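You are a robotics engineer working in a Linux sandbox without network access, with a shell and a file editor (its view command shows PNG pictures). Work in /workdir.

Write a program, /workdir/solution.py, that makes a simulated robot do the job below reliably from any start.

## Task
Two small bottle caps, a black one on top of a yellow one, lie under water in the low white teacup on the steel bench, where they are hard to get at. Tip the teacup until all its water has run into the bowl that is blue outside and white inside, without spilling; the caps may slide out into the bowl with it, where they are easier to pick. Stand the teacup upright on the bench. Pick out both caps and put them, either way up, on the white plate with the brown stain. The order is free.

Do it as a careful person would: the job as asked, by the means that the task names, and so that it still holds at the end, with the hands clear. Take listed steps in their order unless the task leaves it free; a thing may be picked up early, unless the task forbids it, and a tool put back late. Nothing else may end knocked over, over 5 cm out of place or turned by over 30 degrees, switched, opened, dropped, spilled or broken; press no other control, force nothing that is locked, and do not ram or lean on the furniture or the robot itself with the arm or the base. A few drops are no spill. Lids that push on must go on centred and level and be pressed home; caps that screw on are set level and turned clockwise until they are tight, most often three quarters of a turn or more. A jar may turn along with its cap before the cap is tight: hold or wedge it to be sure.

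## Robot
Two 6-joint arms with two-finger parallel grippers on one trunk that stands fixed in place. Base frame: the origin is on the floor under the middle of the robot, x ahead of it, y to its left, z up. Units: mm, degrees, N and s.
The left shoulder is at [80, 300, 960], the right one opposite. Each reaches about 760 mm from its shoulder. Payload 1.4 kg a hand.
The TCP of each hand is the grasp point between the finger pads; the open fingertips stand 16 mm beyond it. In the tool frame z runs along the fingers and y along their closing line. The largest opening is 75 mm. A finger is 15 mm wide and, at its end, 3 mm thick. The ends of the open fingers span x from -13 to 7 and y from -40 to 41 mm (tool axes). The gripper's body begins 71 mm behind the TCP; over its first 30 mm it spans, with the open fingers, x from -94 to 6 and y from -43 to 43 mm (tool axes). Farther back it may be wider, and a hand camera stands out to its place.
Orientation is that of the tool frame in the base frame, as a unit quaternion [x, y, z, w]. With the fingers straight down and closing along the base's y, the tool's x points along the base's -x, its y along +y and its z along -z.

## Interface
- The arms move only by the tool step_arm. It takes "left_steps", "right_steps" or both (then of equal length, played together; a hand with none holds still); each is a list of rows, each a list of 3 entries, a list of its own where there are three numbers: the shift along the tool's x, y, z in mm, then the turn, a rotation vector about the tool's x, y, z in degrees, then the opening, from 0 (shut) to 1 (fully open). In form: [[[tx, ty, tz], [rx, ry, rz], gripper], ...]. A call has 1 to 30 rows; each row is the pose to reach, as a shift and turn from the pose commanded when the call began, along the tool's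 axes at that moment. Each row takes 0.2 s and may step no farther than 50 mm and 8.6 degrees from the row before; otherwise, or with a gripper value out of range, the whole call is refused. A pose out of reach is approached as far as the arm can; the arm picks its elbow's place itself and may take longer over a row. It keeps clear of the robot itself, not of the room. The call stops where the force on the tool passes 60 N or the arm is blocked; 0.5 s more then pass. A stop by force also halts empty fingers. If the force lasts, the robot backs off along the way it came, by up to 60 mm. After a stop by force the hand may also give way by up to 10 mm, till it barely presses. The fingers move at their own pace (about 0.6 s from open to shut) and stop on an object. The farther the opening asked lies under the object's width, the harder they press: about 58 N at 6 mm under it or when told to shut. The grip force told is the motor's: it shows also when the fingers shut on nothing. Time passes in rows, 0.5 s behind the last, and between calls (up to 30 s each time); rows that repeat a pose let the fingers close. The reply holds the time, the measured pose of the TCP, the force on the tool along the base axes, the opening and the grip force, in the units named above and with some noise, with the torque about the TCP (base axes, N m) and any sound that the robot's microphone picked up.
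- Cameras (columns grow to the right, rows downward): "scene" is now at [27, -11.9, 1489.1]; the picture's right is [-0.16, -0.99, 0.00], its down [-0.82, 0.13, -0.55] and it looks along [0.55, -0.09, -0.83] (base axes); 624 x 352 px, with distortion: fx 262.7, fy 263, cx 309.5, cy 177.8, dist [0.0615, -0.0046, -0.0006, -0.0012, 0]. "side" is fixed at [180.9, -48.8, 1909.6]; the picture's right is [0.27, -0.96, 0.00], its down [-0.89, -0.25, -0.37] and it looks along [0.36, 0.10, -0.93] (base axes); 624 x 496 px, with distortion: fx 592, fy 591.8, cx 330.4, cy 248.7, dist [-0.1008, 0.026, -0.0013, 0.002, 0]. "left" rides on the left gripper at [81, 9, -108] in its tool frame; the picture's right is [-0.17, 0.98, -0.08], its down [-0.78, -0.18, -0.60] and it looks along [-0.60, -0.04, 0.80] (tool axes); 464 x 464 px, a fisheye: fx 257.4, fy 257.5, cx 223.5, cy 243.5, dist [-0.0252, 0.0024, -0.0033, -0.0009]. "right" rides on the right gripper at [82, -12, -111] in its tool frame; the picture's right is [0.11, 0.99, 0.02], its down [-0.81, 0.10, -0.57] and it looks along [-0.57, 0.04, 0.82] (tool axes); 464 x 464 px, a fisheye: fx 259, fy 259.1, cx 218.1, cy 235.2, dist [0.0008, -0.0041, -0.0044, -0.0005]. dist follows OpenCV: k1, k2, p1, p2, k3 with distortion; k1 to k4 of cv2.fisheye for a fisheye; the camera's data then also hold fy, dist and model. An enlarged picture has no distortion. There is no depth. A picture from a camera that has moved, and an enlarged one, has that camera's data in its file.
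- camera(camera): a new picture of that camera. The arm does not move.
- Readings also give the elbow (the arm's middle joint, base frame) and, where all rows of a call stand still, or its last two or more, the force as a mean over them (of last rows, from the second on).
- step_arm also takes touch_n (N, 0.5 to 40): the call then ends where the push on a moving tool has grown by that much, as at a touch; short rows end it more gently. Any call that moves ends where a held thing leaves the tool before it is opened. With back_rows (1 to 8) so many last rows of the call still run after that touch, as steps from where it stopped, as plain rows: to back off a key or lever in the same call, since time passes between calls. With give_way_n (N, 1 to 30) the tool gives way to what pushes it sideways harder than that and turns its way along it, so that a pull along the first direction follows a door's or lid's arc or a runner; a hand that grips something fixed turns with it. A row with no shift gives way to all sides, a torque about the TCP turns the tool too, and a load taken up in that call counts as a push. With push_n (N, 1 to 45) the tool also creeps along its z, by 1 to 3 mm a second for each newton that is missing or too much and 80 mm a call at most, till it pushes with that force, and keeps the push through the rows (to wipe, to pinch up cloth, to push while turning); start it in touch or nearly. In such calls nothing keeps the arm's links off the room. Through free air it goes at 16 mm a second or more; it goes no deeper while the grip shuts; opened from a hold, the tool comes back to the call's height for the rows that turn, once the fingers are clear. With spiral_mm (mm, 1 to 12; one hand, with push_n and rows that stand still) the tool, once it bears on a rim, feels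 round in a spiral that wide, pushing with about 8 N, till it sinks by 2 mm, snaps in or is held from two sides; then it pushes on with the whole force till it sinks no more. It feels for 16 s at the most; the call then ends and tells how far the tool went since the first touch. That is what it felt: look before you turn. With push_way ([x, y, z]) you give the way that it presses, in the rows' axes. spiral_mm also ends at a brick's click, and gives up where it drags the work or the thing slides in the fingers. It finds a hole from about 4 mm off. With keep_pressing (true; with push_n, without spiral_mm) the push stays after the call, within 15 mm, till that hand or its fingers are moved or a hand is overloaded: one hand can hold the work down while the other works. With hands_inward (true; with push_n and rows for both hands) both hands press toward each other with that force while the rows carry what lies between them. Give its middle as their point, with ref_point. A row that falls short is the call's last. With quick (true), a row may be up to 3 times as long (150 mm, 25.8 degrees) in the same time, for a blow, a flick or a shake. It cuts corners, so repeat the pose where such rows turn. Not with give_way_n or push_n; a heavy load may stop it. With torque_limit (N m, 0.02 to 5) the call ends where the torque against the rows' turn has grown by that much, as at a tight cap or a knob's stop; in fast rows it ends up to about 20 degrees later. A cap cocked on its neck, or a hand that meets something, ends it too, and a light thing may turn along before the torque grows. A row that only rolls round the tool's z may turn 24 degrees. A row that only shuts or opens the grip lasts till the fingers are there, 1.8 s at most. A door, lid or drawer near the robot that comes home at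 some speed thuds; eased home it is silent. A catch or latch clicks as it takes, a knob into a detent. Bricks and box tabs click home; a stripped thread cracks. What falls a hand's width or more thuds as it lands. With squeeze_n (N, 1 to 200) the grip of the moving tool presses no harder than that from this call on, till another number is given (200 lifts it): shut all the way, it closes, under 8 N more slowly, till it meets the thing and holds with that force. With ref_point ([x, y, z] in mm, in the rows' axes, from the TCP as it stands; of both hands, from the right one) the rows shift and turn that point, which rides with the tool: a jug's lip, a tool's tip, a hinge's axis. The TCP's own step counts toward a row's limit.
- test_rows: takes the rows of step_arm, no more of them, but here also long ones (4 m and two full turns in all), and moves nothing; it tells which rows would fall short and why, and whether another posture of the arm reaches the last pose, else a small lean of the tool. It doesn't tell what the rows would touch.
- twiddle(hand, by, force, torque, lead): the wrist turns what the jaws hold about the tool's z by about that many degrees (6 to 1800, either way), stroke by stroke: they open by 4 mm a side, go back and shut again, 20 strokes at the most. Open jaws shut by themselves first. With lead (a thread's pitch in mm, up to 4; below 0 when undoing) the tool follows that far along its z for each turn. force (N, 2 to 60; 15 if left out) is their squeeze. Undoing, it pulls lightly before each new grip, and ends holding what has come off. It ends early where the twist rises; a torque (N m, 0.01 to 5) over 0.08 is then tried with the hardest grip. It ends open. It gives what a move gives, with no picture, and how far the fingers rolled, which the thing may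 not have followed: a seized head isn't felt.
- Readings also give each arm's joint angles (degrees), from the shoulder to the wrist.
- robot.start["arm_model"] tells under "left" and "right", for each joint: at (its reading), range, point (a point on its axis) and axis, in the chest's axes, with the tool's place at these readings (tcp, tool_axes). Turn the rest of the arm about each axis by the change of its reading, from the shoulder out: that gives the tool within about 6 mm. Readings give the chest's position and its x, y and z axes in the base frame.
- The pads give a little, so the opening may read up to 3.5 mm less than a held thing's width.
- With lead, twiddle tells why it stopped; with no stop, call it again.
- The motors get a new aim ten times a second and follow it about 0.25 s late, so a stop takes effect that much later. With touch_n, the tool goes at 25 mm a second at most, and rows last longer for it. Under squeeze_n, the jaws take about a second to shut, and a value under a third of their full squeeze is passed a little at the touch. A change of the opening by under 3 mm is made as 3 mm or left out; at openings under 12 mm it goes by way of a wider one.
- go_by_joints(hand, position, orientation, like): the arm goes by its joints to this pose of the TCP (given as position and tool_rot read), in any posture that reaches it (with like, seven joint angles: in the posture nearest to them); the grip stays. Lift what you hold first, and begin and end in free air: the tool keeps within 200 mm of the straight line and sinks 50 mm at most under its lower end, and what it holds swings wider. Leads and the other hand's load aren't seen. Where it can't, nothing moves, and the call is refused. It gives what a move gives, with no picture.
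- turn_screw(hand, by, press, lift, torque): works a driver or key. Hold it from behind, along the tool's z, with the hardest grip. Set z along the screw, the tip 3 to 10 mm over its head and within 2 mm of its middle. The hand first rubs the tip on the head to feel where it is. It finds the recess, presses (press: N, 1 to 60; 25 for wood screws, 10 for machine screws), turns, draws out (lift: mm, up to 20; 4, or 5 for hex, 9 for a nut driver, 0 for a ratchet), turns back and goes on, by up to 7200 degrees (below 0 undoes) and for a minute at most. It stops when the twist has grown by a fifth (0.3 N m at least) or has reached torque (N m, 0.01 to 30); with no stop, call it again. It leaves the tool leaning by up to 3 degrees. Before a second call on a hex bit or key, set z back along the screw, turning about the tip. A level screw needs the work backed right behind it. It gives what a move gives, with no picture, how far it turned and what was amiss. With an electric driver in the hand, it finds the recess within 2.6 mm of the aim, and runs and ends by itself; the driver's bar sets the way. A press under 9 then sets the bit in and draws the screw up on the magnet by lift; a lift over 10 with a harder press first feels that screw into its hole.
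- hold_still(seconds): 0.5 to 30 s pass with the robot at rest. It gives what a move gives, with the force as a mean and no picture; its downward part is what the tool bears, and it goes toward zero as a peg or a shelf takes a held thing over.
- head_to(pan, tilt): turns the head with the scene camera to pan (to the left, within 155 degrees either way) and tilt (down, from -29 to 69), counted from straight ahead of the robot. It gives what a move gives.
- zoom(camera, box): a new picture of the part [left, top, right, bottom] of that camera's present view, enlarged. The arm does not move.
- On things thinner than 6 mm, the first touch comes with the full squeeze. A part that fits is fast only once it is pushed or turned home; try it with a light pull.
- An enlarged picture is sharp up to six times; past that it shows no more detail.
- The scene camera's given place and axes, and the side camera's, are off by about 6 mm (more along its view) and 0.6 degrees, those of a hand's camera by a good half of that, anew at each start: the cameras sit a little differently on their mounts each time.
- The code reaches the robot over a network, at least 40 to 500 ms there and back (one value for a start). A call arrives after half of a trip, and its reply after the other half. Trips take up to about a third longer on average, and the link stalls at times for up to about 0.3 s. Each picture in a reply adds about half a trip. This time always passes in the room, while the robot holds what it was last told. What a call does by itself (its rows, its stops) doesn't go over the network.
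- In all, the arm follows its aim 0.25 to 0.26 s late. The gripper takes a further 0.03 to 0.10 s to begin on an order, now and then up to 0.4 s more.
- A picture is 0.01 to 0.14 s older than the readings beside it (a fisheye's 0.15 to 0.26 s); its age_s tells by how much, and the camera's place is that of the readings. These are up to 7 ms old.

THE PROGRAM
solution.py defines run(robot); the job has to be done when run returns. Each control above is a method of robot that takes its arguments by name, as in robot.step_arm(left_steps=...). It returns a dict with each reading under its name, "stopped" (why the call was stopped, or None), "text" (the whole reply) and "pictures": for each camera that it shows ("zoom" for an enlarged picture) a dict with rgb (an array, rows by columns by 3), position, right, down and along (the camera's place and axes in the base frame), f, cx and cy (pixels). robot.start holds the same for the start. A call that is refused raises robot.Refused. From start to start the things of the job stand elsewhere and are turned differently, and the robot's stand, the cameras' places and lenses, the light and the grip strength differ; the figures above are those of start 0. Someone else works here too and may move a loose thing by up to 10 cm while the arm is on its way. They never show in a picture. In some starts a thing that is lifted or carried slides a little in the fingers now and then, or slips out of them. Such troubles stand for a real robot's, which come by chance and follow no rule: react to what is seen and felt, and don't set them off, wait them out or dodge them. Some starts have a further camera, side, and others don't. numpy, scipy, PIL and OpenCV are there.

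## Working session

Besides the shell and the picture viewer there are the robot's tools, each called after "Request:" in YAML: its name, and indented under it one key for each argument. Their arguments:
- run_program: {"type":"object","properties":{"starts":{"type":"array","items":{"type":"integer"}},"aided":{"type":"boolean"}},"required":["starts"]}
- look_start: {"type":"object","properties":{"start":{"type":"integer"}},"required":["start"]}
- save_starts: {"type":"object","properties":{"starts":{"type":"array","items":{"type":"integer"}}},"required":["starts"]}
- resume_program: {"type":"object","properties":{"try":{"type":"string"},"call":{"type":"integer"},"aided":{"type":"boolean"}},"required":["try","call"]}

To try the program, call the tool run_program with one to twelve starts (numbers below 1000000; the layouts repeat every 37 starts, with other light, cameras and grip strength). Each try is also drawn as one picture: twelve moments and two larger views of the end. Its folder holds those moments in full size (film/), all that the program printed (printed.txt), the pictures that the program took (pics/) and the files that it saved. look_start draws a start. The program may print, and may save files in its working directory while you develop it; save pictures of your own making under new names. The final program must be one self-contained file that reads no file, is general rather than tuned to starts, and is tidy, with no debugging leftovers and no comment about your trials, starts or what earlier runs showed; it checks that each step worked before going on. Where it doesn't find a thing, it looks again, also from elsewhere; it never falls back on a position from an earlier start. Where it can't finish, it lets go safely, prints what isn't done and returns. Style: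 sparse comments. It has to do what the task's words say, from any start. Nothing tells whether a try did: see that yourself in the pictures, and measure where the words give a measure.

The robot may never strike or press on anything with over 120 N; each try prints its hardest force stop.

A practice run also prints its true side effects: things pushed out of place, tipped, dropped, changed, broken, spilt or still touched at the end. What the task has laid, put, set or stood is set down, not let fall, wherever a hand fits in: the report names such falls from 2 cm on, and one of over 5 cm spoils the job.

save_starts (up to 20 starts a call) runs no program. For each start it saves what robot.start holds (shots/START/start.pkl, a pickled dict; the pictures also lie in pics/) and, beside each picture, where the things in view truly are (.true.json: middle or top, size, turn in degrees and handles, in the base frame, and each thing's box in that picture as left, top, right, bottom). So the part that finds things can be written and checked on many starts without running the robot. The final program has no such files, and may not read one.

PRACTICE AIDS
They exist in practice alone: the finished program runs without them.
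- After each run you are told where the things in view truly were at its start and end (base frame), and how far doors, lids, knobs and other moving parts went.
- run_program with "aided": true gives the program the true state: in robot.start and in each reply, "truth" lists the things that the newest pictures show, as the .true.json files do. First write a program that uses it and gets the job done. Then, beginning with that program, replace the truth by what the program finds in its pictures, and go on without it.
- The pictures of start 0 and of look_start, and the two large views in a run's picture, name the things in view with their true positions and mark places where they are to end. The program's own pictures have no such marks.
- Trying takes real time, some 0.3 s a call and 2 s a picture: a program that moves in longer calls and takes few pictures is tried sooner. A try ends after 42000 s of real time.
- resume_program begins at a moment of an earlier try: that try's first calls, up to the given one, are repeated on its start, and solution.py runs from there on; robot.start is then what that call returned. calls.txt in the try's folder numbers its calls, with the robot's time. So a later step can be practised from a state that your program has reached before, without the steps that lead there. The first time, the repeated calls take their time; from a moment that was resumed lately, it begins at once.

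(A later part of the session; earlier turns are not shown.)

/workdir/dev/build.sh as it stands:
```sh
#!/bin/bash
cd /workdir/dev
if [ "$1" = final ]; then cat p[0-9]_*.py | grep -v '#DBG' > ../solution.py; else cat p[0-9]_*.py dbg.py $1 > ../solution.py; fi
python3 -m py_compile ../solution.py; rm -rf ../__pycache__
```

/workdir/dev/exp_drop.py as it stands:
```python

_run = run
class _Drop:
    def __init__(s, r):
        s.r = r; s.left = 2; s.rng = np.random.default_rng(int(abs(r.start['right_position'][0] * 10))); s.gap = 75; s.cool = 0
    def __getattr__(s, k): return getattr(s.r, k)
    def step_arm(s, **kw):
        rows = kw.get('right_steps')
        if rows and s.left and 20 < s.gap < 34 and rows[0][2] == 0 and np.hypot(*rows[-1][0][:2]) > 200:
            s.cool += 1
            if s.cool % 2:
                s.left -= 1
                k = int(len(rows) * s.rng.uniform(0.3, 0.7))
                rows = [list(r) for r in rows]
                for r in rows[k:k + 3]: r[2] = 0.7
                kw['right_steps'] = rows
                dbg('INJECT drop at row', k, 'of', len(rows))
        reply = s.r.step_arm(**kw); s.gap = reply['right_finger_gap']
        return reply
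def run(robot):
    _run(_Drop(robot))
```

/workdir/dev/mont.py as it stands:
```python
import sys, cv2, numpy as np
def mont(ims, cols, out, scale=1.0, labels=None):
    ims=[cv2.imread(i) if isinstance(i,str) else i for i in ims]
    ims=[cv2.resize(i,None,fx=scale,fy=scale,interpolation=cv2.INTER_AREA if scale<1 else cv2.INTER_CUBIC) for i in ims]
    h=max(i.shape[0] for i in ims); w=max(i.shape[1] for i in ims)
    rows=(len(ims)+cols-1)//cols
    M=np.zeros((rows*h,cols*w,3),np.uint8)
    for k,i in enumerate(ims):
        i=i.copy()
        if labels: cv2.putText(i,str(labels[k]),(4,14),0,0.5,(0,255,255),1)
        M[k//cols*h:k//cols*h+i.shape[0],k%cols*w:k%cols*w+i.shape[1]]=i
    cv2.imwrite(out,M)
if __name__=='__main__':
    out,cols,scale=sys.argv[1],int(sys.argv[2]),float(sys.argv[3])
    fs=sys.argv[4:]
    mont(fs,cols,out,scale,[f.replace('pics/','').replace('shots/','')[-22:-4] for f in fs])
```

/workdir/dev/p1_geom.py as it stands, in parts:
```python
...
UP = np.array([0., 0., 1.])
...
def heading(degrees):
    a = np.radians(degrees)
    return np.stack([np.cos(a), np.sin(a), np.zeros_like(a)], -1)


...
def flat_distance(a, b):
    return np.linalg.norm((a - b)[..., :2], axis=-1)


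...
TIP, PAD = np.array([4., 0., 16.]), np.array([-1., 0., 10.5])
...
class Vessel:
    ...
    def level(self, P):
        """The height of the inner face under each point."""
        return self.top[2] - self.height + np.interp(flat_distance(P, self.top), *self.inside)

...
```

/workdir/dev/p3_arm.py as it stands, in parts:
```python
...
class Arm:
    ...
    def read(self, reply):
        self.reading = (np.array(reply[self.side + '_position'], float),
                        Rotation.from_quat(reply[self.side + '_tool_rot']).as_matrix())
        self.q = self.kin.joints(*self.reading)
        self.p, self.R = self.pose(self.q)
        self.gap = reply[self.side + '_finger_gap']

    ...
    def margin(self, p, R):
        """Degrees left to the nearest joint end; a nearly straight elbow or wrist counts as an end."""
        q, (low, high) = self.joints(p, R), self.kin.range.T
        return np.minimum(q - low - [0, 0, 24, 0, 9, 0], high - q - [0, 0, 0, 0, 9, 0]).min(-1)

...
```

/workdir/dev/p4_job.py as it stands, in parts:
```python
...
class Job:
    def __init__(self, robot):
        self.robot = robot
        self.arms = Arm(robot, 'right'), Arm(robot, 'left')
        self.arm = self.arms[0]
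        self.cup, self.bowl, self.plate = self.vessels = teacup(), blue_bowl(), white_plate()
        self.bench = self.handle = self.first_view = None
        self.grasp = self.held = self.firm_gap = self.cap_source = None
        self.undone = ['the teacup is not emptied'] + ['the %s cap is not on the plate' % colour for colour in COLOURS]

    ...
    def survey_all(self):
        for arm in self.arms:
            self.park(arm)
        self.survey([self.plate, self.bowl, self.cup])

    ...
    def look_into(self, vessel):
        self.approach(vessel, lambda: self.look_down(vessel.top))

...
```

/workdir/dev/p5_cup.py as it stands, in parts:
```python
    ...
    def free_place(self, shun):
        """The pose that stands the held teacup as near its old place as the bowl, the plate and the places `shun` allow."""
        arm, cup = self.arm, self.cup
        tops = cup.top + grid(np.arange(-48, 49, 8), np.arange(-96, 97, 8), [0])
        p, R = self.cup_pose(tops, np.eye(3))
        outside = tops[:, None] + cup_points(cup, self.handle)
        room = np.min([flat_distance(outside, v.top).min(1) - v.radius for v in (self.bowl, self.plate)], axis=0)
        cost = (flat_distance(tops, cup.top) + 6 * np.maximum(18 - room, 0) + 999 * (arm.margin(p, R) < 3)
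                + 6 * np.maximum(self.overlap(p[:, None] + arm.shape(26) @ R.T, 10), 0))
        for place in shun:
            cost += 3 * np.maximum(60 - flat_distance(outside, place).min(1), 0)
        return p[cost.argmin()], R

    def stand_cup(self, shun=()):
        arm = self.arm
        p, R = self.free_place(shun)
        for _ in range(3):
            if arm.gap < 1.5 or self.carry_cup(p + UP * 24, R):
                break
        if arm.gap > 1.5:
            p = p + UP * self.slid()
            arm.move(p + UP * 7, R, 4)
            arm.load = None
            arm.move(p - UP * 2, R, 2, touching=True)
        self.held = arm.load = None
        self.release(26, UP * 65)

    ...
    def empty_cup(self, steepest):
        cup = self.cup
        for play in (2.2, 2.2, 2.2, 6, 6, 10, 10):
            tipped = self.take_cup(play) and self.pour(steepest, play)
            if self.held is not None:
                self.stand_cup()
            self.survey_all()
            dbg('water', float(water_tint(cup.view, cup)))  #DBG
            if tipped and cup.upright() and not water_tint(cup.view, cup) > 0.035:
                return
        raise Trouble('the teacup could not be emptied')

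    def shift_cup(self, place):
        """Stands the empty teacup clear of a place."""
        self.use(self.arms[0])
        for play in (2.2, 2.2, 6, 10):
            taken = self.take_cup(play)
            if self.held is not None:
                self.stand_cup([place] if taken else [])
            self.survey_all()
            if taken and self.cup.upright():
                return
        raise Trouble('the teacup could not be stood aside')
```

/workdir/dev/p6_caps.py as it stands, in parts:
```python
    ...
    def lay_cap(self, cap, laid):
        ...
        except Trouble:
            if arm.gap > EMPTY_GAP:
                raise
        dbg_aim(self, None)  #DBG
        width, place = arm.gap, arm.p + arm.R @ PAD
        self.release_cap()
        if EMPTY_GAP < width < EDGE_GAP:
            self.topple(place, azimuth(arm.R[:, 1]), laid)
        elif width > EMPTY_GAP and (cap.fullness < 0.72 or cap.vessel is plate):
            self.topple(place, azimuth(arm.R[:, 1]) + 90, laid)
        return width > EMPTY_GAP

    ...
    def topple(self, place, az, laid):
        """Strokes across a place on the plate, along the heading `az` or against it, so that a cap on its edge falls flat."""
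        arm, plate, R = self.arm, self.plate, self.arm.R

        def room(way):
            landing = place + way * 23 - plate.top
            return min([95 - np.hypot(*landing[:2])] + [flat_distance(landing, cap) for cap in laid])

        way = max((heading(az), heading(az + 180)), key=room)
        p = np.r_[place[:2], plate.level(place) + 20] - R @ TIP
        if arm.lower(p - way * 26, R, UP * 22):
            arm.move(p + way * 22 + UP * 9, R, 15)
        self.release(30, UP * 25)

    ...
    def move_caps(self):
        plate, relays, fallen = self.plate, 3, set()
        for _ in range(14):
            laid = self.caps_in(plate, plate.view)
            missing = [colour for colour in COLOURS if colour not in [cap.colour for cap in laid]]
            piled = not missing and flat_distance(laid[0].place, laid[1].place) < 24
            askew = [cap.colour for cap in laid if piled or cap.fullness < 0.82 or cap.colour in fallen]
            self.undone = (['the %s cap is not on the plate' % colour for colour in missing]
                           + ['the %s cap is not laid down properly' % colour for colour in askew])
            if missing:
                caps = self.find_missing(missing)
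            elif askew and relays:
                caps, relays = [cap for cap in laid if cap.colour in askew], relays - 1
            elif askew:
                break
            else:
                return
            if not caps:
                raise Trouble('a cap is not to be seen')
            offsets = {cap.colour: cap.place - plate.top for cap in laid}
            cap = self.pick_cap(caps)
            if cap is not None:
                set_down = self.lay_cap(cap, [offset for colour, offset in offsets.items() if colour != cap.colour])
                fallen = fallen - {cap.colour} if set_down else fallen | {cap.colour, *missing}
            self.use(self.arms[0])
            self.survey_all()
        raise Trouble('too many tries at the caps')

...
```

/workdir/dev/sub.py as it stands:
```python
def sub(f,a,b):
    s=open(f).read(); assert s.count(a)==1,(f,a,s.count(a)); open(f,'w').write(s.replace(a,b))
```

Request:
run_program:
  starts: [200,201,202,203,204,205,207,208]

```text
start 200: the program ran to its end; ended at 619 s after 307 calls; force stops 0; side effects: none; picture: runs/039_start200/film.png
truly, at the start (base frame, mm): used teacup middle [475.0, -52.0, 881.0], turned -97.0 degrees; used bowl middle [548.0, -239.0, 884.0], turned 43.0 degrees; steel bench top top [735.0, 352.0, 850.0], turned -97.0 degrees; drink bottle cap middle [476.0, -40.0, 876.0], turned -97.0 degrees; used plate middle [507.0, 232.0, 860.0], turned 13.0 degrees; steel bench drawer middle [567.0, 372.0, 709.0], slid to 0.0 (shut 0.0, open 605.0); used paper cup middle [677.0, 473.0, 880.0], turned -109.0 degrees; used fork middle [519.0, 740.0, 861.0], turned -97.0 degrees
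truly, at the end (base frame, mm): used teacup middle [379.0, -48.0, 881.0], turned -97.0 degrees; used bowl middle [548.0, -238.0, 884.0], turned 43.0 degrees; steel bench top top [735.0, 352.0, 850.0], turned -97.0 degrees; drink bottle cap middle [508.0, 194.0, 863.0], turned -105.0 degrees; used plate middle [509.0, 234.0, 860.0], turned 13.0 degrees; lid middle [476.0, 238.0, 863.0], turned -82.0 degrees; used fork middle [519.0, 740.0, 861.0], turned -97.0 degrees; used teaspoon middle [588.0, 732.0, 857.0], turned -97.0 degrees
truly, parts that move: steel bench drawer slides from 0 (shut) to 605 (open) mm: 0 at the start, 0 to 0 on the way, 0 at the end; dryer start button slides from 0 (shut) to 4 (open) mm: -0 at the start, -0 to -0 on the way, -0 at the end; pump bottle of dish soap pump slides from 0 (shut) to 13 (open) mm: -0 at the start, -0 to -0 on the way, -0 at the end

start 201: the program ran to its end; ended at 900 s after 367 calls; force stops 0; side effects: none; picture: runs/039_start201/film.png
truly, at the start (base frame, mm): used teacup middle [552.0, -104.0, 879.0], turned -86.0 degrees; used bowl middle [572.0, -345.0, 882.0], turned 19.0 degrees; steel bench top top [734.0, 342.0, 848.0], turned -86.0 degrees; drink bottle cap middle [552.0, -92.0, 874.0], turned -86.0 degrees; used plate middle [512.0, 150.0, 858.0], turned 12.0 degrees; steel bench drawer middle [564.0, 330.0, 706.0], slid to 0.0 (shut 0.0, open 605.0); used paper cup middle [690.0, 433.0, 877.0], turned -30.0 degrees; used fork middle [449.0, 683.0, 859.0], turned -86.0 degrees; used teaspoon middle [577.0, 676.0, 855.0], turned -113.0 degrees; bread crumb middle [616.0, 661.0, 850.0], turned -9.0 degrees
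truly, at the end (base frame, mm): used teacup middle [604.0, -128.0, 879.0], turned -89.0 degrees; used bowl middle [572.0, -345.0, 882.0], turned 18.0 degrees; steel bench top top [734.0, 342.0, 848.0], turned -86.0 degrees; drink bottle cap middle [781.0, -353.0, 863.0], turned -8.0 degrees; used plate middle [512.0, 150.0, 858.0], turned 12.0 degrees; lid middle [786.0, -209.0, 854.0], turned 97.0 degrees; used fork middle [449.0, 683.0, 859.0], turned -86.0 degrees; used teaspoon middle [577.0, 676.0, 855.0], turned -113.0 degrees; dish brush middle [385.0, 879.0, 867.0], turned -86.0 degrees
truly, parts that move: steel bench drawer slides from 0 (shut) to 605 (open) mm: 0 at the start, 0 to 0 on the way, 0 at the end
Not finished (the yellow cap cannot be reached): the black cap is not on the plate, the yellow cap is not on the plate.

start 202: the program ran to its end; ended at 507 s after 210 calls; force stops 0; side effects: none; picture: runs/039_start202/film.png
truly, at the start (base frame, mm): used teacup middle [568.0, -84.0, 874.0], turned -85.0 degrees; used bowl middle [595.0, -259.0, 877.0], turned 85.0 degrees; steel bench top top [744.0, 364.0, 843.0], turned -85.0 degrees; drink bottle cap middle [567.0, -72.0, 869.0], turned -85.0 degrees; used plate middle [463.0, 163.0, 853.0], turned 68.0 degrees; steel bench drawer middle [575.0, 350.0, 702.0], slid to 0.0 (shut 0.0, open 605.0); used paper cup middle [719.0, 447.0, 873.0], turned -72.0 degrees; used fork middle [455.0, 702.0, 854.0], turned -85.0 degrees; used teaspoon middle [579.0, 686.0, 850.0], turned -45.0 degrees
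truly, at the end (base frame, mm): used teacup middle [508.0, -9.0, 874.0], turned -94.0 degrees; used bowl middle [595.0, -258.0, 877.0], turned 84.0 degrees; steel bench top top [744.0, 364.0, 843.0], turned -85.0 degrees; drink bottle cap middle [459.0, 141.0, 865.0], turned 74.0 degrees; used plate middle [465.0, 164.0, 853.0], turned 72.0 degrees; lid middle [420.0, 199.0, 856.0], turned -127.0 degrees; used fork middle [455.0, 702.0, 854.0], turned -85.0 degrees; dish brush middle [390.0, 897.0, 863.0], turned -85.0 degrees; used teaspoon middle [579.0, 686.0, 850.0], turned -45.0 degrees
truly, parts that move: steel bench drawer slides from 0 (shut) to 605 (open) mm: 0 at the start, 0 to 0 on the way, 0 at the end

start 203: the program ran to its end; ended at 570 s after 273 calls; force stops 0; side effects: none; picture: runs/039_start203/film.png
truly, at the start (base frame, mm): used teacup middle [571.0, -155.0, 871.0], turned -90.0 degrees; used bowl middle [591.0, -321.0, 874.0], turned -79.0 degrees; steel bench top top [784.0, 276.0, 840.0], turned -90.0 degrees; drink bottle cap middle [572.0, -143.0, 866.0], turned -90.0 degrees; used plate middle [515.0, 159.0, 850.0], turned 127.0 degrees; steel bench drawer middle [615.0, 276.0, 699.0], slid to 0.0 (shut 0.0, open 605.0); used paper cup middle [698.0, 325.0, 869.0], turned -76.0 degrees; used fork middle [525.0, 637.0, 851.0], turned -90.0 degrees; used teaspoon middle [637.0, 674.0, 847.0], turned -102.0 degrees; water bottle middle [792.0, 485.0, 947.0], turned 10.0 degrees
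truly, at the end (base frame, mm): used teacup middle [542.0, -174.0, 871.0], turned -69.0 degrees; used bowl middle [592.0, -322.0, 874.0], turned -80.0 degrees; steel bench top top [784.0, 276.0, 840.0], turned -90.0 degrees; drink bottle cap middle [491.0, 172.0, 852.0], turned 176.0 degrees; used plate middle [517.0, 161.0, 850.0], turned 127.0 degrees; lid middle [515.0, 119.0, 853.0], turned 101.0 degrees; used fork middle [525.0, 637.0, 851.0], turned -90.0 degrees; dish brush middle [476.0, 837.0, 860.0], turned -90.0 degrees
truly, parts that move: steel bench drawer slides from 0 (shut) to 605 (open) mm: 0 at the start, 0 to 0 on the way, 0 at the end

start 204: the program ran to its end; ended at 333 s after 192 calls; force stops 0; side effects: none; picture: runs/039_start204/film.png
truly, at the start (base frame, mm): used teacup middle [498.0, -133.0, 881.0], turned -95.0 degrees; used bowl middle [576.0, -378.0, 884.0], turned -80.0 degrees; steel bench top top [745.0, 279.0, 850.0], turned -95.0 degrees; drink bottle cap middle [499.0, -121.0, 876.0], turned -95.0 degrees; used plate middle [538.0, 162.0, 860.0], turned -106.0 degrees; steel bench drawer middle [576.0, 294.0, 708.0], slid to 0.0 (shut 0.0, open 605.0); used paper cup middle [670.0, 398.0, 879.0], turned -149.0 degrees; used fork middle [516.0, 660.0, 861.0], turned -95.0 degrees; used teaspoon middle [587.0, 710.0, 857.0], turned -86.0 degrees
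truly, at the end (base frame, mm): used teacup middle [466.0, -106.0, 881.0], turned -103.0 degrees; used bowl middle [576.0, -378.0, 884.0], turned -80.0 degrees; steel bench top top [745.0, 279.0, 850.0], turned -95.0 degrees; drink bottle cap middle [502.0, 181.0, 862.0], turned -164.0 degrees; used plate middle [538.0, 162.0, 860.0], turned -106.0 degrees; used fork middle [516.0, 660.0, 861.0], turned -95.0 degrees; used teaspoon middle [587.0, 710.0, 857.0], turned -86.0 degrees; dish brush middle [484.0, 864.0, 869.0], turned -95.0 degrees
truly, parts that move: steel bench drawer slides from 0 (shut) to 605 (open) mm: 0 at the start, 0 to 0 on the way, 0 at the end; dryer start button slides from 0 (shut) to 4 (open) mm: -0 at the start, -0 to -0 on the way, -0 at the end; pump bottle of dish soap pump slides from 0 (shut) to 13 (open) mm: -0 at the start, -0 to -0 on the way, -0 at the end

start 205: the program ran to its end; ended at 407 s after 176 calls; force stops 0; side effects: none; picture: runs/039_start205/film.png
truly, at the start (base frame, mm): used teacup middle [521.0, -93.0, 876.0], turned -90.0 degrees; used bowl middle [526.0, -347.0, 879.0], turned 31.0 degrees; steel bench top top [730.0, 340.0, 845.0], turned -90.0 degrees; drink bottle cap middle [521.0, -81.0, 871.0], turned -90.0 degrees; used plate middle [482.0, 260.0, 855.0], turned 154.0 degrees; used paper cup middle [627.0, 364.0, 874.0], turned -79.0 degrees; steel bench drawer middle [561.0, 339.0, 703.0], slid to 0.0 (shut 0.0, open 605.0); used fork middle [468.0, 699.0, 855.0], turned -90.0 degrees; used teaspoon middle [530.0, 726.0, 852.0], turned -96.0 degrees; water bottle middle [719.0, 575.0, 951.0], turned -83.0 degrees
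truly, at the end (base frame, mm): used teacup middle [517.0, -142.0, 876.0], turned -98.0 degrees; used bowl middle [526.0, -348.0, 879.0], turned 31.0 degrees; steel bench top top [730.0, 340.0, 845.0], turned -90.0 degrees; drink bottle cap middle [486.0, 222.0, 857.0], turned 117.0 degrees; used plate middle [482.0, 260.0, 855.0], turned 154.0 degrees; lid middle [483.0, 289.0, 857.0], turned -45.0 degrees; used fork middle [468.0, 699.0, 855.0], turned -90.0 degrees; used teaspoon middle [530.0, 726.0, 852.0], turned -96.0 degrees; dish brush middle [417.0, 899.0, 864.0], turned -90.0 degrees
truly, parts that move: steel bench drawer slides from 0 (shut) to 605 (open) mm: 0 at the start, 0 to 0 on the way, 0 at the end; pump bottle of dish soap pump slides from 0 (shut) to 13 (open) mm: -0 at the start, -0 to -0 on the way, -0 at the end

start 207: the program ran to its end; ended at 420 s after 217 calls; force stops 0; side effects: none; picture: runs/039_start207/film.png
truly, at the start (base frame, mm): used teacup middle [519.0, -134.0, 882.0], turned -92.0 degrees; used bowl middle [528.0, -428.0, 885.0], turned 55.0 degrees; steel bench top top [748.0, 289.0, 851.0], turned -92.0 degrees; drink bottle cap middle [520.0, -122.0, 877.0], turned -92.0 degrees; used plate middle [440.0, 44.0, 861.0], turned 178.0 degrees; used paper cup middle [644.0, 305.0, 881.0], turned -87.0 degrees; steel bench drawer middle [578.0, 296.0, 710.0], slid to 0.0 (shut 0.0, open 605.0); used fork middle [502.0, 660.0, 862.0], turned -92.0 degrees; used teaspoon middle [629.0, 669.0, 859.0], turned -116.0 degrees
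truly, at the end (base frame, mm): used teacup middle [465.0, -217.0, 882.0], turned -103.0 degrees; used bowl middle [528.0, -428.0, 885.0], turned 55.0 degrees; steel bench top top [748.0, 289.0, 851.0], turned -92.0 degrees; drink bottle cap middle [457.0, 21.0, 864.0], turned 34.0 degrees; used plate middle [440.0, 48.0, 861.0], turned 179.0 degrees; lid middle [422.0, 68.0, 864.0], turned 101.0 degrees; used fork middle [502.0, 660.0, 862.0], turned -92.0 degrees; dish brush middle [460.0, 862.0, 871.0], turned -92.0 degrees; used teaspoon middle [629.0, 669.0, 859.0], turned -116.0 degrees
truly, parts that move: steel bench drawer slides from 0 (shut) to 605 (open) mm: 0 at the start, 0 to 0 on the way, 0 at the end; dryer start button slides from 0 (shut) to 4 (open) mm: -0 at the start, -0 to -0 on the way, -0 at the end

start 208: the program ran to its end; ended at 851 s after 416 calls; force stops 0; side effects: litter bottle/cap was dropped, not set down; drink bottle cap was let fall 7 cm into its place; picture: runs/039_start208/film.png
truly, at the start (base frame, mm): used teacup middle [563.0, -90.0, 883.0], turned -84.0 degrees; used bowl middle [593.0, -285.0, 886.0], turned -48.0 degrees; steel bench top top [726.0, 362.0, 852.0], turned -84.0 degrees; drink bottle cap middle [562.0, -78.0, 878.0], turned -84.0 degrees; used plate middle [554.0, 189.0, 862.0], turned 104.0 degrees; steel bench drawer middle [558.0, 344.0, 711.0], slid to 0.0 (shut 0.0, open 605.0); used paper cup middle [655.0, 443.0, 882.0], turned -65.0 degrees; used fork middle [427.0, 692.0, 863.0], turned -84.0 degrees; bread crumb middle [623.0, 625.0, 855.0], turned 105.0 degrees; bread crumb middle [660.0, 653.0, 854.0], turned 1.0 degrees
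truly, at the end (base frame, mm): used teacup middle [577.0, -85.0, 883.0], turned -74.0 degrees; used bowl middle [594.0, -286.0, 886.0], turned -48.0 degrees; steel bench top top [726.0, 362.0, 852.0], turned -84.0 degrees; drink bottle cap middle [658.0, -115.0, 858.0], turned 43.0 degrees; used plate middle [554.0, 189.0, 862.0], turned 104.0 degrees; used fork middle [427.0, 692.0, 863.0], turned -84.0 degrees; used teaspoon middle [501.0, 766.0, 859.0], turned -121.0 degrees; dish brush middle [356.0, 885.0, 872.0], turned -84.0 degrees; bread crumb middle [623.0, 625.0, 855.0], turned 105.0 degrees
truly, parts that move: steel bench drawer slides from 0 (shut) to 605 (open) mm: 0 at the start, 0 to 0 on the way, 0 at the end
Not finished (too many tries at the caps): the black cap is not on the plate, the yellow cap is not on the plate.
```

```bash
cd /workdir && for s in 201 208; do echo == $s; grep -v '^   ' runs/039_start$s/log.txt | grep -v 'spot plate\|spot bowl\|caps wide$\|^lay\|sight bowl\|sight plate\|caps plate$\|caps teacup$\|caps bowl$\|^mount\|^water' | cut -c1-110 | sed 's/ tilt.*//; s/ cov.*//' | tail -n +3 | head -75; done
```

```text
== 201
plan [28.  1. 52.] -18.01 [ -96. -102.] 120.0
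11 spot teacup 0.96 [541.1 -96.  912.6] d [-1.  -1.8  0.6]
14 caps bowl black [-12.5  -6. ] full 0.88
pick black 2.8 [20.  22.5  0.  50.   0.   0.1 23.3  0. ]
16 caps hover black [-10.  -6.] full 0.82
moved [2.5 0.  0. ] shift [-1.7 -1.3  0.4]
INJECT drop [  7.5 -54.5   0. ]
19 spot teacup 0.97 [ 596.1 -119.4  911.1] d [ 54.2 -23.3  -0.6]
22 caps bowl yellow [23.3  9.3] full 0.65
pick yellow 4.82 [20.  27.5  0.  50.   0.   1.7 99.   0. ]
24 caps hover yellow [26.3 11.3] full 0.76
moved [3. 2. 0.] shift [-1.6 -1.2  1.3]
INJECT drop [ 38.9 -52.7   0. ]
27 spot teacup 0.96 [ 595.7 -119.4  911.5] d [ 0.2 -0.1 -0.2]
32 caps wide yellow [ 758.4 -221.7] full 1.16
33 caps bench yellow [ 756.  -215.2] full 0.95
pick yellow 287.71 [ 0.  57.5  0.  57.   0.  22.8 99.   0. ]
34 caps hover
37 spot teacup 0.96 [ 596.2 -119.4  911. ] d [ 0.7 -0.1 -0.7]
42 caps wide yellow [ 758.3 -223.1] full 1.15
43 caps bench yellow [ 756.4 -215.8] full 0.96
pick yellow 287.79 [ 0.  57.5  0.  57.   0.  22.8 99.   0. ]
44 caps hover
47 spot teacup 0.97 [ 595.6 -119.3  911.6] d [ 0.1 -0.  -0.1]
52 caps wide yellow [ 758.1 -222.7] full 1.15
53 caps bench yellow [ 756.6 -216.7] full 0.96
pick yellow 287.85 [ 0.  57.5  0.  57.   0.  22.8 99.   0. ]
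54 caps hover
57 spot teacup 0.96 [ 595.8 -119.4  911.4] d [ 0.2 -0.1 -0.2]
62 caps wide yellow [ 758.4 -221.8] full 1.15
63 caps bench yellow [ 756.5 -215.5] full 0.95
pick yellow 287.88 [ 0.  57.5  0.  57.   0.  22.8 99.   0. ]
64 caps hover
67 spot teacup 0.96 [ 595.5 -119.3  911.7] d [-0.1 -0.   0. ]
72 caps wide yellow [ 758.4 -221.8] full 1.14
73 caps bench yellow [ 756.5 -215.4] full 0.95
pick yellow 287.9 [ 0.  57.5  0.  57.   0.  22.8 99.   0. ]
74 caps hover
77 spot teacup 0.95 [ 595.7 -119.3  911.5] d [ 0.2 -0.  -0.2]
82 caps wide yellow [ 758.4 -222.3] full 1.13
83 caps bench yellow [ 756.4 -215.8] full 0.94
pick yellow 287.9 [ 0.  57.5  0.  57.   0.  22.8 99.   0. ]
84 caps hover
87 spot teacup 0.96 [ 595.5 -119.3  911.7] d [ 0. -0. -0.]
92 caps wide yellow [ 758.7 -222.5] full 1.12
93 caps bench yellow [ 756.7 -216.2] full 0.96
pick yellow 287.96 [ 0.  57.5  0.  57.   0.  22.8 99.   0. ]
94 caps hover
97 spot teacup 0.98 [ 595.8 -119.4  911.4] d [ 0.3 -0.1 -0.3]
102 caps wide yellow [ 758.3 -222.1] full 1.13
103 caps bench yellow [ 756.3 -216.1] full 0.95
pick yellow 287.91 [ 0.  57.5  0.  57.   0.  22.8 99.   0. ]
104 caps hover
107 spot teacup 0.97 [ 596.  -119.4  911.2] d [ 0.5 -0.1 -0.5]
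112 caps wide yellow [ 759.  -221.8] full 1.13
113 caps bench yellow [ 756.5 -216.8] full 0.95
pick yellow 287.94 [ 0.  57.5  0.  57.   0.  22.8 99.   0. ]
114 caps hover
117 spot teacup 0.97 [ 595.8 -119.4  911.4] d [ 0.3 -0.1 -0.3]
122 caps wide yellow [ 758.8 -222. ] full 1.12
123 caps bench yellow [ 756.8 -216.5] full 0.96
pick yellow 287.99 [ 0.  57.5  0.  57.   0.  22.8 99.   0. ]
124 caps hover
127 spot teacup 0.96 [ 595.7 -119.3  911.5] d [ 0.2 -0.  -0.2]
132 caps wide yellow [ 777.7 -211.2] full 1.16
133 caps bench yellow [ 774.7 -206.2] full 0.96
pick yellow inf [-100.   10.    0.   39.    0.    0.   99.    0.]
Traceback (most recent call last):
  File "solution.py", line 1296, in run
  File "solution.py", line 1274, in work
  File "solution.py", line 1259, in move_caps
  File "solution.py", line 1053, in pick_cap
<run_path>.Trouble: the yellow cap cannot be reached

== 208
plan [29.3  1.  52. ] -23.72 [-90. -90.] 120.0
11 spot teacup 0.88 [565.1 -73.9 916.2] d [15.   3.6 -2.6]
14 caps bowl yellow [11.1 12.1] full 1.03
pick yellow 2.74 [40.  27.5  0.  57.   0.   0.8 17.   0. ]
16 caps hover yellow [11.4 13. ] full 0.80
moved [0.3 0.9 0. ] shift [ 1.9 -1.4  0.6]
INJECT drop [ 26.  -62.2   0. ]
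19 spot teacup 0.88 [565.  -73.9 916.2] d [ 2.1 -0.2 -2.3]
22 caps bowl black [ -9.6 -23.8] full 1.05
pick black 18.29 [50.  20.  -7.  50.   0.   1.2 99.   6. ]
24 caps hover black [ -7.1 -18.9] full 1.00
moved [2.5 5.  0. ] shift [-0.8 -1.7  4. ]
INJECT drop [ 42.8 -28.4   0. ]
27 spot teacup 0.88 [564.5 -73.8 916.8] d [ 1.6 -0.2 -1.7]
32 caps wide yellow [ 712.  -220.4] full 1.07
33 caps bench yellow [ 711.3 -218.7] full 0.96
pick yellow 52.07 [20.  47.5 -7.  57.   0.   8.2 99.   0. ]
34 caps hover
37 spot teacup 0.87 [564.5 -73.8 917. ] d [ 1.5 -0.2 -1.6]
42 caps wide yellow [ 725.2 -216. ] full 1.11
43 caps bench yellow [ 723.8 -213.6] full 0.97
pick yellow 160.61 [-20.   55.    0.   57.    0.   16.6  99.    0. ]
44 caps hover yellow [ 725.8 -214.6] full 0.99
moved [ 2. -1.  0.] shift [0. 0. 0.]
47 spot teacup 0.87 [564.5 -73.8 916.9] d [ 1.5 -0.2 -1.6]
52 caps wide yellow [ 736.7 -220.5] full 1.11
53 caps bench yellow [ 735.2 -217. ] full 0.98
pick yellow 243.94 [-20.   55.    7.   57.    0.   20.6  99.    0. ]
54 caps hover yellow [ 738.2 -218. ] full 0.97
moved [ 3. -1.  0.] shift [0. 0. 0.]
57 spot teacup 0.87 [564.5 -73.8 916.9] d [ 1.5 -0.2 -1.7]
62 caps wide yellow [ 736.7 -220.1] full 1.12
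63 caps bench yellow [ 735.3 -217.1] full 0.98
pick yellow 234.84 [-20.   55.    7.   57.    0.   20.2  99.    0. ]
64 caps hover yellow [ 737.8 -219.6] full 0.97
moved [ 2.5 -2.5  0. ] shift [0. 0. 0.]
67 spot teacup 0.89 [564.6 -73.8 916.8] d [ 1.6 -0.2 -1.7]
72 caps wide yellow [ 736.8 -220. ] full 1.11
73 caps bench yellow [ 735.8 -217.5] full 0.98
pick yellow 238.29 [-20.   55.    7.   57.    0.   20.3  99.    0. ]
74 caps hover yellow [ 737.8 -217. ] full 0.97
moved [2.  0.5 0. ] shift [0. 0. 0.]
77 spot teacup 0.87 [564.6 -73.8 916.8] d [ 1.5 -0.2 -1.7]
82 caps wide yellow [ 738.3 -216.5] full 1.08
83 caps bench yellow [ 735.9 -215. ] full 0.97
pick yellow 241.28 [-20.   55.    7.   57.    0.   20.5  99.    0. ]
84 caps hover yellow [ 738.2 -215.5] full 0.96
moved [ 2.3 -0.6  0. ] shift [0. 0. 0.]
87 spot teacup 0.86 [564.7 -73.9 916.6] d [ 1.7 -0.2 -1.9]
92 caps wide yellow [ 737.9 -217.7] full 1.09
93 caps bench yellow [ 736.4 -214.7] full 0.98
pick yellow 194.64 [-20.   55.    7.   57.    0.   18.2  99.    0. ]
94 caps hover yellow [ 738.4 -217.7] full 0.96
moved [ 2. -3.  0.] shift [0. 0. 0.]
97 spot teacup 0.89 [564.5 -73.8 916.9] d [ 1.5 -0.2 -1.6]
102 caps wide yellow [ 737.8 -218. ] full 1.09
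103 caps bench yellow [ 736.3 -215.5] full 0.98
pick yellow 194.59 [-20.   55.    7.   57.    0.   18.2  99.    0. ]
104 caps hover yellow [ 738.3 -217.6] full 0.96
moved [ 2.  -2.1  0. ] shift [0. 0. 0.]
107 spot teacup 0.87 [564.5 -73.8 916.9] d [ 1.5 -0.2 -1.6]
112 caps wide yellow [ 737.9 -217.2] full 1.10
113 caps bench yellow [ 736.4 -214.7] full 0.98
pick yellow 194.64 [-20.   55.    7.   57.    0.   18.2  99.    0. ]
114 caps hover yellow [ 739.4 -216.2] full 0.94
moved [ 3.  -1.5  0. ] shift [0. 0. 0.]
117 spot teacup 0.88 [564.6 -73.8 916.8] d [ 1.6 -0.2 -1.7]
122 caps wide yellow [ 737.8 -217.8] full 1.09
123 caps bench yellow [ 736.8 -214.8] full 0.98
pick yellow 194.72 [-20.   55.    7.   57.    0.   18.2  99.    0. ]
124 caps hover yellow [ 738.8 -215.3] full 0.97
moved [ 2.  -0.5  0. ] shift [0. 0. 0.]
127 spot teacup 0.87 [564.4 -73.8 917. ] d [ 1.4 -0.1 -1.5]
132 caps wide yellow [ 737.8 -218.2] full 1.10
133 caps bench yellow [ 736.5 -214.7] full 0.98
```

```bash
cd /workdir && for s in 202; do echo == $s; grep -v '^   ' runs/039_start$s/log.txt | grep -v 'spot plate\|spot bowl\|caps wide$\|sight bowl\|sight plate\|caps plate$\|caps teacup$\|caps bowl$\|^mount\|^water' | cut -c1-130 | sed 's/ tilt.*//' | tail -n 32; done; grep '^   r \|^   l ' runs/039_start202/log.txt | tail -16 | cut -c1-170; python3 dev/mont.py /tmp/m.png 4 0.8 $(ls runs/039_start202/pics/*_right.png runs/039_start202/pics/*_left.png runs/039_start202/pics/*_zoom.png | sort | tail -9 | head -7)
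```

```text
== 202
14 caps bowl yellow [  0.3 -14.9] full 0.93 cov 0.01; black [-12.4  14.9] full 0.91 cov 0.00;
pick yellow 10.35 [-60.   32.5   0.   50.    0.    1.9  14.6   0. ]
16 caps hover yellow [  0.4 -15. ] full 0.73 cov 0.00;
moved [ 0.1 -0.2  0. ] shift [ 0.8 -3.2  2.9]
INJECT drop [ 52.6 -23.5   0. ]
19 spot teacup 0.97 [567.1 -71.5 903.5] d [-2.2  0.2  2.4]
22 caps bowl black [-12.2  17.8] full 0.92 cov 0.00;
pick black 13.46 [-40.   20.    7.   50.    0.    1.8  99.    0. ]
24 caps hover black [-12.1  14.7] full 0.78 cov 0.00;
moved [ 0.1 -3.   0. ] shift [0.8 0.5 2.5]
INJECT drop [53.7 14.3  0. ]
27 spot teacup 0.97 [567.  -71.5 903.6] d [-2.2  0.3  2.5]
32 caps wide black [682.6 -35.9] full 1.02 cov 0.00;
34 caps bench black [675.1 -32.4] full 0.89 cov 0.00;
pick black 207.68 [10.  55.  -7.  50.   0.  18.8 99.   0. ]
35 caps hover
lay [  2.4   0.  -27.   52.    0.    7.2   0. ]
lay [  2.4   0.  -27.   52.    0.    7.2   0. ]
39 spot teacup 0.94 [560.9 -72.4 903. ] d [-8.4 -0.6  1.9]
40 caps plate black [ -2. -21.] full 0.81 cov 0.00;
45 caps wide yellow [303.3 110.7] full 0.47 cov 0.00;
46 caps bench
53 sight teacup 0.98 [562.3 -71.2 900.9] d [-0.2  1.3 -0.2]
56 spot teacup 0.99 [509.6   2.5 904.5] d [-52.7  74.    3.6]
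57 caps wide yellow [620.8 -91.8] full 1.00 cov 0.00;
58 caps bench yellow [616.5 -90.1] full 0.57 cov 0.00;
pick yellow -1.5 [ 0.  32.5  0.  57.   0.   0.  99.   0. ]
59 caps hover
lay [  4.8 -15.   38.   40.    0.    7.    0. ]
lay [  5.1 -15.   38.   40.    0.    7.    0. ]
63 spot teacup 0.99 [509.8   2.5 904.3] d [-2.6 -0.1  3.2]
64 caps plate yellow [-44.6  33.9] full 0.96 cov 0.00; black [ -1.5 -21.5] full 0.82 cov 0.00;
   r 451.6 [610 -92 853] e [-0.9 -1.1  3.3] r0.2 F [2 0 5] q [48 42 88  0] g 56.7 0.0 
   r 455.5 [612 -91 856] e [0. 0. 0.] r0.0 F [-6 -2  1] q [47 41 87  0] g 29.4 13.5 
   r 458.3 [610 -92 903] e [ 0.5  1.1 -6.7] r0.5 F [7 2 1] q [33 54 88  0] g 29.4 13.7 
   r 463.3 [448 191 939] e [-1.4 -0.6 -3.9] r0.7 F [ 1  2 -1] q [37 43 91  3] g 29.4 13.6 
   r 466.8 [448 191 881] e [-0.8  0.9 -1.3] r0.2 F [-4 -5 -1] q [38 40 91  3] g 29.4 13.5 
   r 469.0 [448 191 865] e [-0.5  0.4  3.1] r0.3 F [3 4 1] q [43 36 90  3] g 29.4 13.2 
   r 470.9 [448 191 865] e [ 0.7 -0.1  2.4] r0.3 F [4 5 2] q [43 36 90  3] g 29.4 13.3 
   r 473.1 [448 191 867] e [0. 0. 0.] r0.0 F [-5 -5 -1] q [43 36 91  3] g 41.6 0.1 
   r 475.7 [448 191 907] e [ 0.2 -0.4  3.3] r0.3 F [0 0 1] q [30 47 91  3] g 41.6 0.0 
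   r 479.9 [448 191 906] e [0. 0. 0.] r0.0 F [-2 -2  0] q [30 47 91  3] g 0.0 0.3 
   r 482.3 [466 211 906] e [-13.1 -14.9 -11.1] r0.4 F [-2 -2  1] q [20 51 91  3] g 0.0 0.7 
   r 484.9 [466 211 884] e [-10.4 -12.8 -12.3] r1.3 F [1 1 0] q [16 51 90  2] g 0.0 0.4 
   r 487.8 [466 211 884] e [ -9.3 -13.5 -18.4] r1.4 F [1 1 1] q [21 48 91  3] g 0.0 0.8 
   r 489.9 [457 197 868] e [0. 0. 0.] r0.0 F [-2 -1  0] q [21 48 91  3] g 30.0 0.0 
   r 492.2 [457 197 893] e [ 0.6 -0.4 -4.9] r0.4 F [-4 -6 -1] q [37 38 91  2] g 30.0 0.0 
   r 501.9 [ 232 -521 1040] e [-1.4  3.1  0.3] r0.4 F [ 3 -3  1] q [89 77 88  0] g 30.0 0.1 
```

View /tmp/m.png

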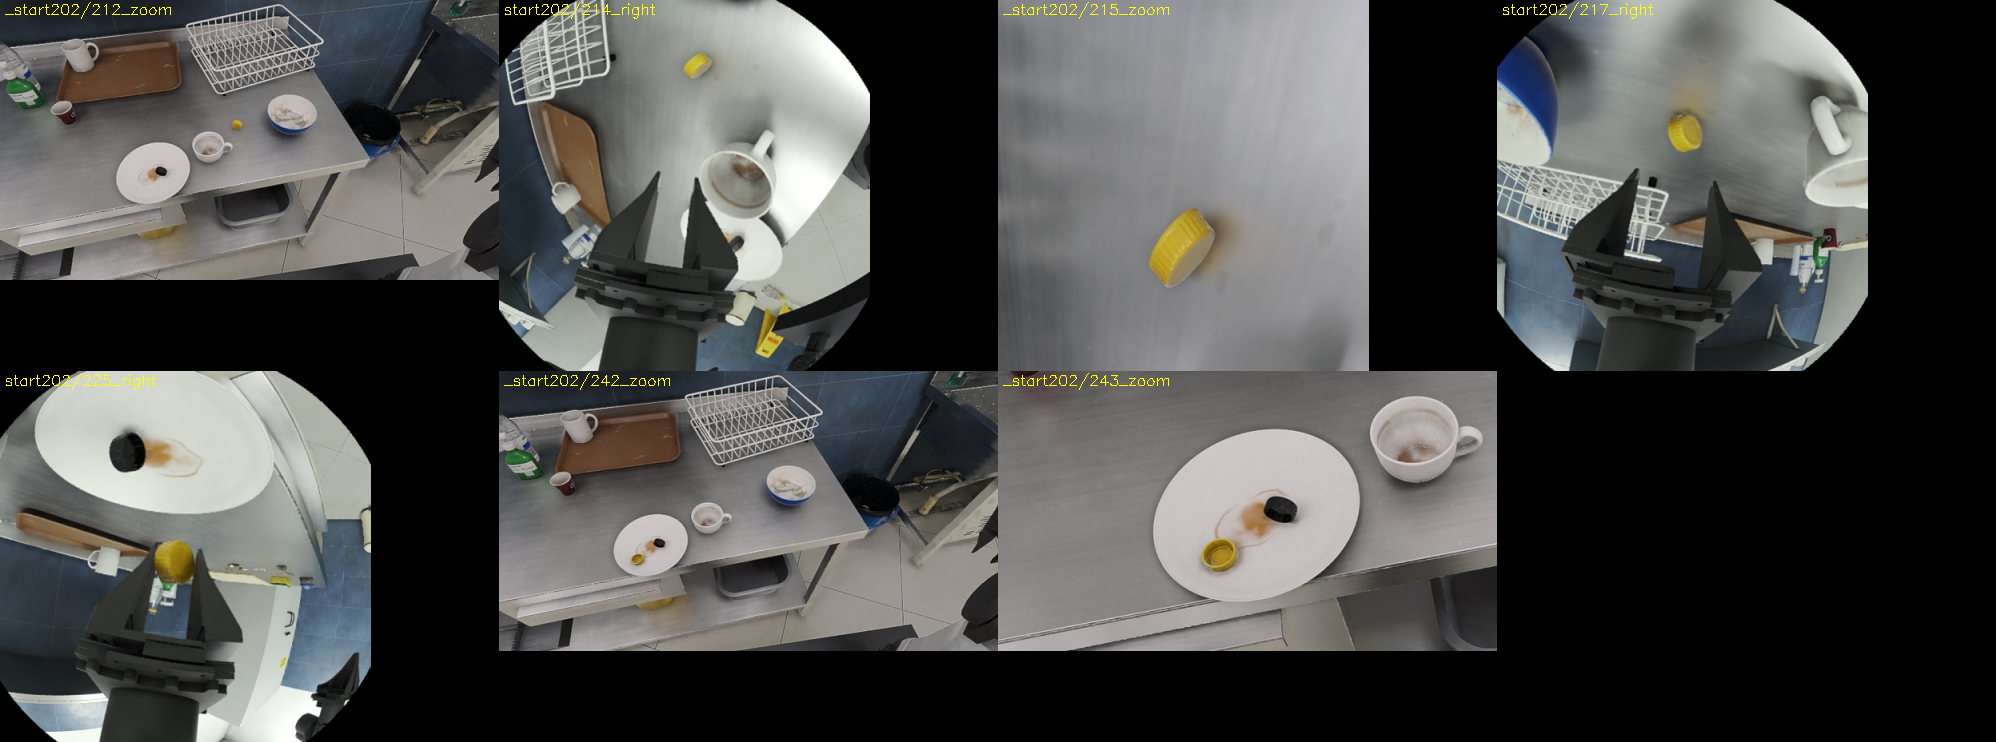

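```bash
cd /workdir && python3 - <<'E'
import re,glob,numpy as np
A={'black':[], 'yellow':[]}; low=[]
for d in sorted(glob.glob('runs/03[1-9]_*')):
    try: L=open(d+'/log.txt').read().split('\n')
    except: continue
    P=[l for l in L if 'caps plate' in l]
    for l in P:
        for c,f in re.findall(r'(black|yellow) \[[^\]]*\] full ([\d.]+)',l):
            A[c].append(float(f))
            if float(f)<0.92: low.append((d[5:],l.split()[0],c,float(f),l is P[-1]))
for c in A: print(c,len(A[c]),np.percentile(A[c],[0,2,5,10,25,50,75,95,100]))
for x in low: print(x)
E
ls runs/039_start202 | head -20; ls runs/039_start202/*.pkl | tail -3; cat dev/dbg.py | head -70
```

```text
black 58 [0.81   0.8354 0.93   0.947  0.96   0.97   0.98   1.     1.01  ]
yellow 80 [0.93   0.9458 0.95   0.95   0.97   0.98   1.     1.03   1.05  ]
('039_start202', '40', 'black', 0.81, False)
('039_start202', '64', 'black', 0.82, True)
calls.txt
d001_spot_plate.jpg
d001_spot_plate.pkl
d002_spot_bowl.jpg
d002_spot_bowl.pkl
d003_spot_teacup.jpg
d003_spot_teacup.pkl
d004_sight_bowl.jpg
d004_sight_bowl.pkl
d005_sight_teacup.jpg
d005_sight_teacup.pkl
d006_sight_bowl.jpg
d006_sight_bowl.pkl
d007_sight_bowl.jpg
d007_sight_bowl.pkl
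d008_spot_plate.jpg
d008_spot_plate.pkl
d009_spot_plate.jpg
d009_spot_plate.pkl
d010_spot_bowl.jpg
runs/039_start202/d062_spot_bowl.pkl
runs/039_start202/d063_spot_teacup.pkl
runs/039_start202/d064_caps_plate.pkl


import pickle as _pk
np.set_printoptions(suppress=True, linewidth=200, precision=1)
_N = [0]
def dbg(*a):
    with open('log.txt', 'a') as f: print(*[round(x, 2) if isinstance(x, float) else x for x in a], file=f)
def dbg_move(s, p, R):
    r = s.last
    extra = [l[:160] for l in r['text'].split('\n') if not l.startswith(('left_', 'right_', 'time_s', 'chest', 'head pan')) and 'joints allow' not in l]
    dbg('  ', s.side[0], r['time_s'], np.round(p).astype(int), 'e', s.p - p, 'r%.1f' % np.linalg.norm(rotvec(R @ s.R.T)), 'F', np.round(r[s.side + '_ft_force']).astype(int), 'q', s.q[2:].astype(int), 'g', s.gap, r[s.side + '_grip_force'], extra or '')
def dbg_save(tag, im, flip, **data):
    _N[0] += 1
    cv2.imwrite('d%03d_%s.jpg' % (_N[0], tag), im[::-1, ::-1] if flip else im)
    _pk.dump(data, open('d%03d_%s.pkl' % (_N[0], tag), 'wb'))
    return _N[0]
def _vd(view): return {k: v for k, v in view.__dict__.items() if k != 'soft'}
def dbg_fit(tag, view, vessel, share, top, axis, top0=None, axis0=None):
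    im = view.rgb[..., ::-1].copy(); B = align(UP, axis)
    for u in view.project(top + outline(vessel, (view.p - top) @ B)[0] @ B.T):
        cv2.circle(im, (int(round(u[0])), int(round(u[1]))), 1, (0, 0, 255) if view.visible(u) else (255, 0, 0), -1)
    top0 = vessel.top if top0 is None else top0; axis0 = UP if axis0 is None else axis0
    n = dbg_save(tag + '_' + vessel.name, im, view.p[2] < 1400, view=_vd(view), top=top, axis=axis, top0=top0, axis0=axis0, share=share)
    dbg(n, tag, vessel.name, float(share), top, 'd', top - top0 if top0 is not None else '', 'tilt', np.degrees(axis[:2]) if tag != 'inhand' else np.degrees(np.cross(axis0, axis)))
def dbg_side(job, P=None, r=130):
    if 'side' in job.robot.start['pictures']:
        v = job.zoom('side', View(job.robot.start['pictures']['side']), job.bowl.top if P is None else P, r)
        dbg_save('side', v.rgb[..., ::-1], False)
def dbg_truth(job, camera='right'):
    return {t['name']: t for t in job.robot.camera(camera=camera).get('truth', [])}
def dbg_joints(s, rising, moved, touching):
    if s.side == 'right' and not touching:
        lev = np.zeros(6)
        if s.load is not None:
            p, R = s.kin.pose(s.q + np.eye(7, 6)); z = (p + R @ s.load)[:, 2]; lev = z[:6] - z[6]
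        with open('joints.txt', 'a') as f: print(*np.round(np.r_[(2 * rising - 1) * moved, s.kin.joints(*s.sent) - s.q, lev, s.q], 2), file=f)
def dbg_caps(job, tag, view, caps):
    im = view.rgb[..., ::-1].copy()
    for c in caps:
        cv2.polylines(im, [view.project(c.place + ring(24) * CAP_RADIUS).round().astype(np.int32)], True, (0, 0, 255) if c.colour == 'black' else (255, 0, 0), 1)
    n = dbg_save('caps_' + tag, im, view.p[2] < 1400, view=_vd(view), tops=[v.top for v in job.vessels], bench=job.bench)
    dbg(n, 'caps', tag, *['%s %s full %.2f cov %.2f;' % (c.colour, (c.place - (c.vessel.top if c.vessel else 0))[:2], c.fullness, c.covered) for c in caps])
def dbg_aim(job, cap):
    if 'truth' in job.robot.start:
        T = dbg_truth(job); v = T.get('used bowl' if cap else 'used plate')
        if v: dbg('TRUE', *['%s %s %d;' % (n[:3], np.array(t['centre']) - v['centre'] + UP * v['size'][2] / 2, t['tilt']) for n, t in T.items() if n in ('lid', 'drink bottle cap')],
            'pad', job.arm.p + job.arm.R @ PAD - (job.bowl.top - UP * 68 if cap else job.plate.top - UP * 20))
```

```bash
cd /workdir/dev && python3 - <<'E'
from sub import sub
sub('p6_caps.py','cap.fullness < 0.82 or cap.colour in fallen','cap.fullness < 0.89 or cap.colour in fallen')
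sub('p6_caps.py','(cap.fullness < 0.72 or cap.vessel is plate)','(cap.fullness < 0.72 or cap.vessel is not self.bowl)')
sub('p6_caps.py','''        arm, plate, R = self.arm, self.plate, self.arm.R

        def room(way):
            landing = place + way * 23 - plate.top
            return min([95 - np.hypot(*landing[:2])] + [flat_distance(landing, cap) for cap in laid])

        way = max((heading(az), heading(az + 180)), key=room)
        p = np.r_[place[:2], plate.level(place) + 20] - R @ TIP
''','''        arm, plate, R = self.arm, self.plate, self.arm.R
        p = np.r_[place[:2], plate.level(place) + 20] - R @ TIP

        def ease(way):
            landing = place + way * 23 - plate.top
            room = min([95 - np.hypot(*landing[:2])] + [flat_distance(landing, cap) for cap in laid])
            return room + 5 * min(arm.margin(p - way * 26 + UP * 22, R), 0)

        way = max((heading(az), heading(az + 180)), key=ease)
''')
sub('p5_cup.py','''        for place in shun:
            cost += 3 * np.maximum(60 - flat_distance(outside, place).min(1), 0)
''','''        if shun is not None:
            toward_edge = np.abs(tops - self.cup_home)[:, 0]
            cost += 3 * np.maximum(60 - flat_distance(outside, shun).min(1), 0) + 20 * np.maximum(toward_edge - 50, 0)
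''')
sub('p5_cup.py','the plate and the places `shun` allow','the plate and a place to shun allow')
sub('p5_cup.py','def stand_cup(self, shun=()):','def stand_cup(self, shun=None):')
sub('p5_cup.py','self.stand_cup([place] if taken else [])','self.stand_cup(place if taken else None)')
sub('p4_job.py','self.bench = self.handle = self.first_view = None','self.bench = self.handle = self.first_view = self.cup_home = None')
sub('p6_caps.py','''        self.survey_all()
        self.look_into(self.bowl)
''','''        self.survey_all()
        self.cup_home = self.cup.top
        self.look_into(self.bowl)
''')
E
./build.sh exp_drop.py
```

```text
(no output)
```

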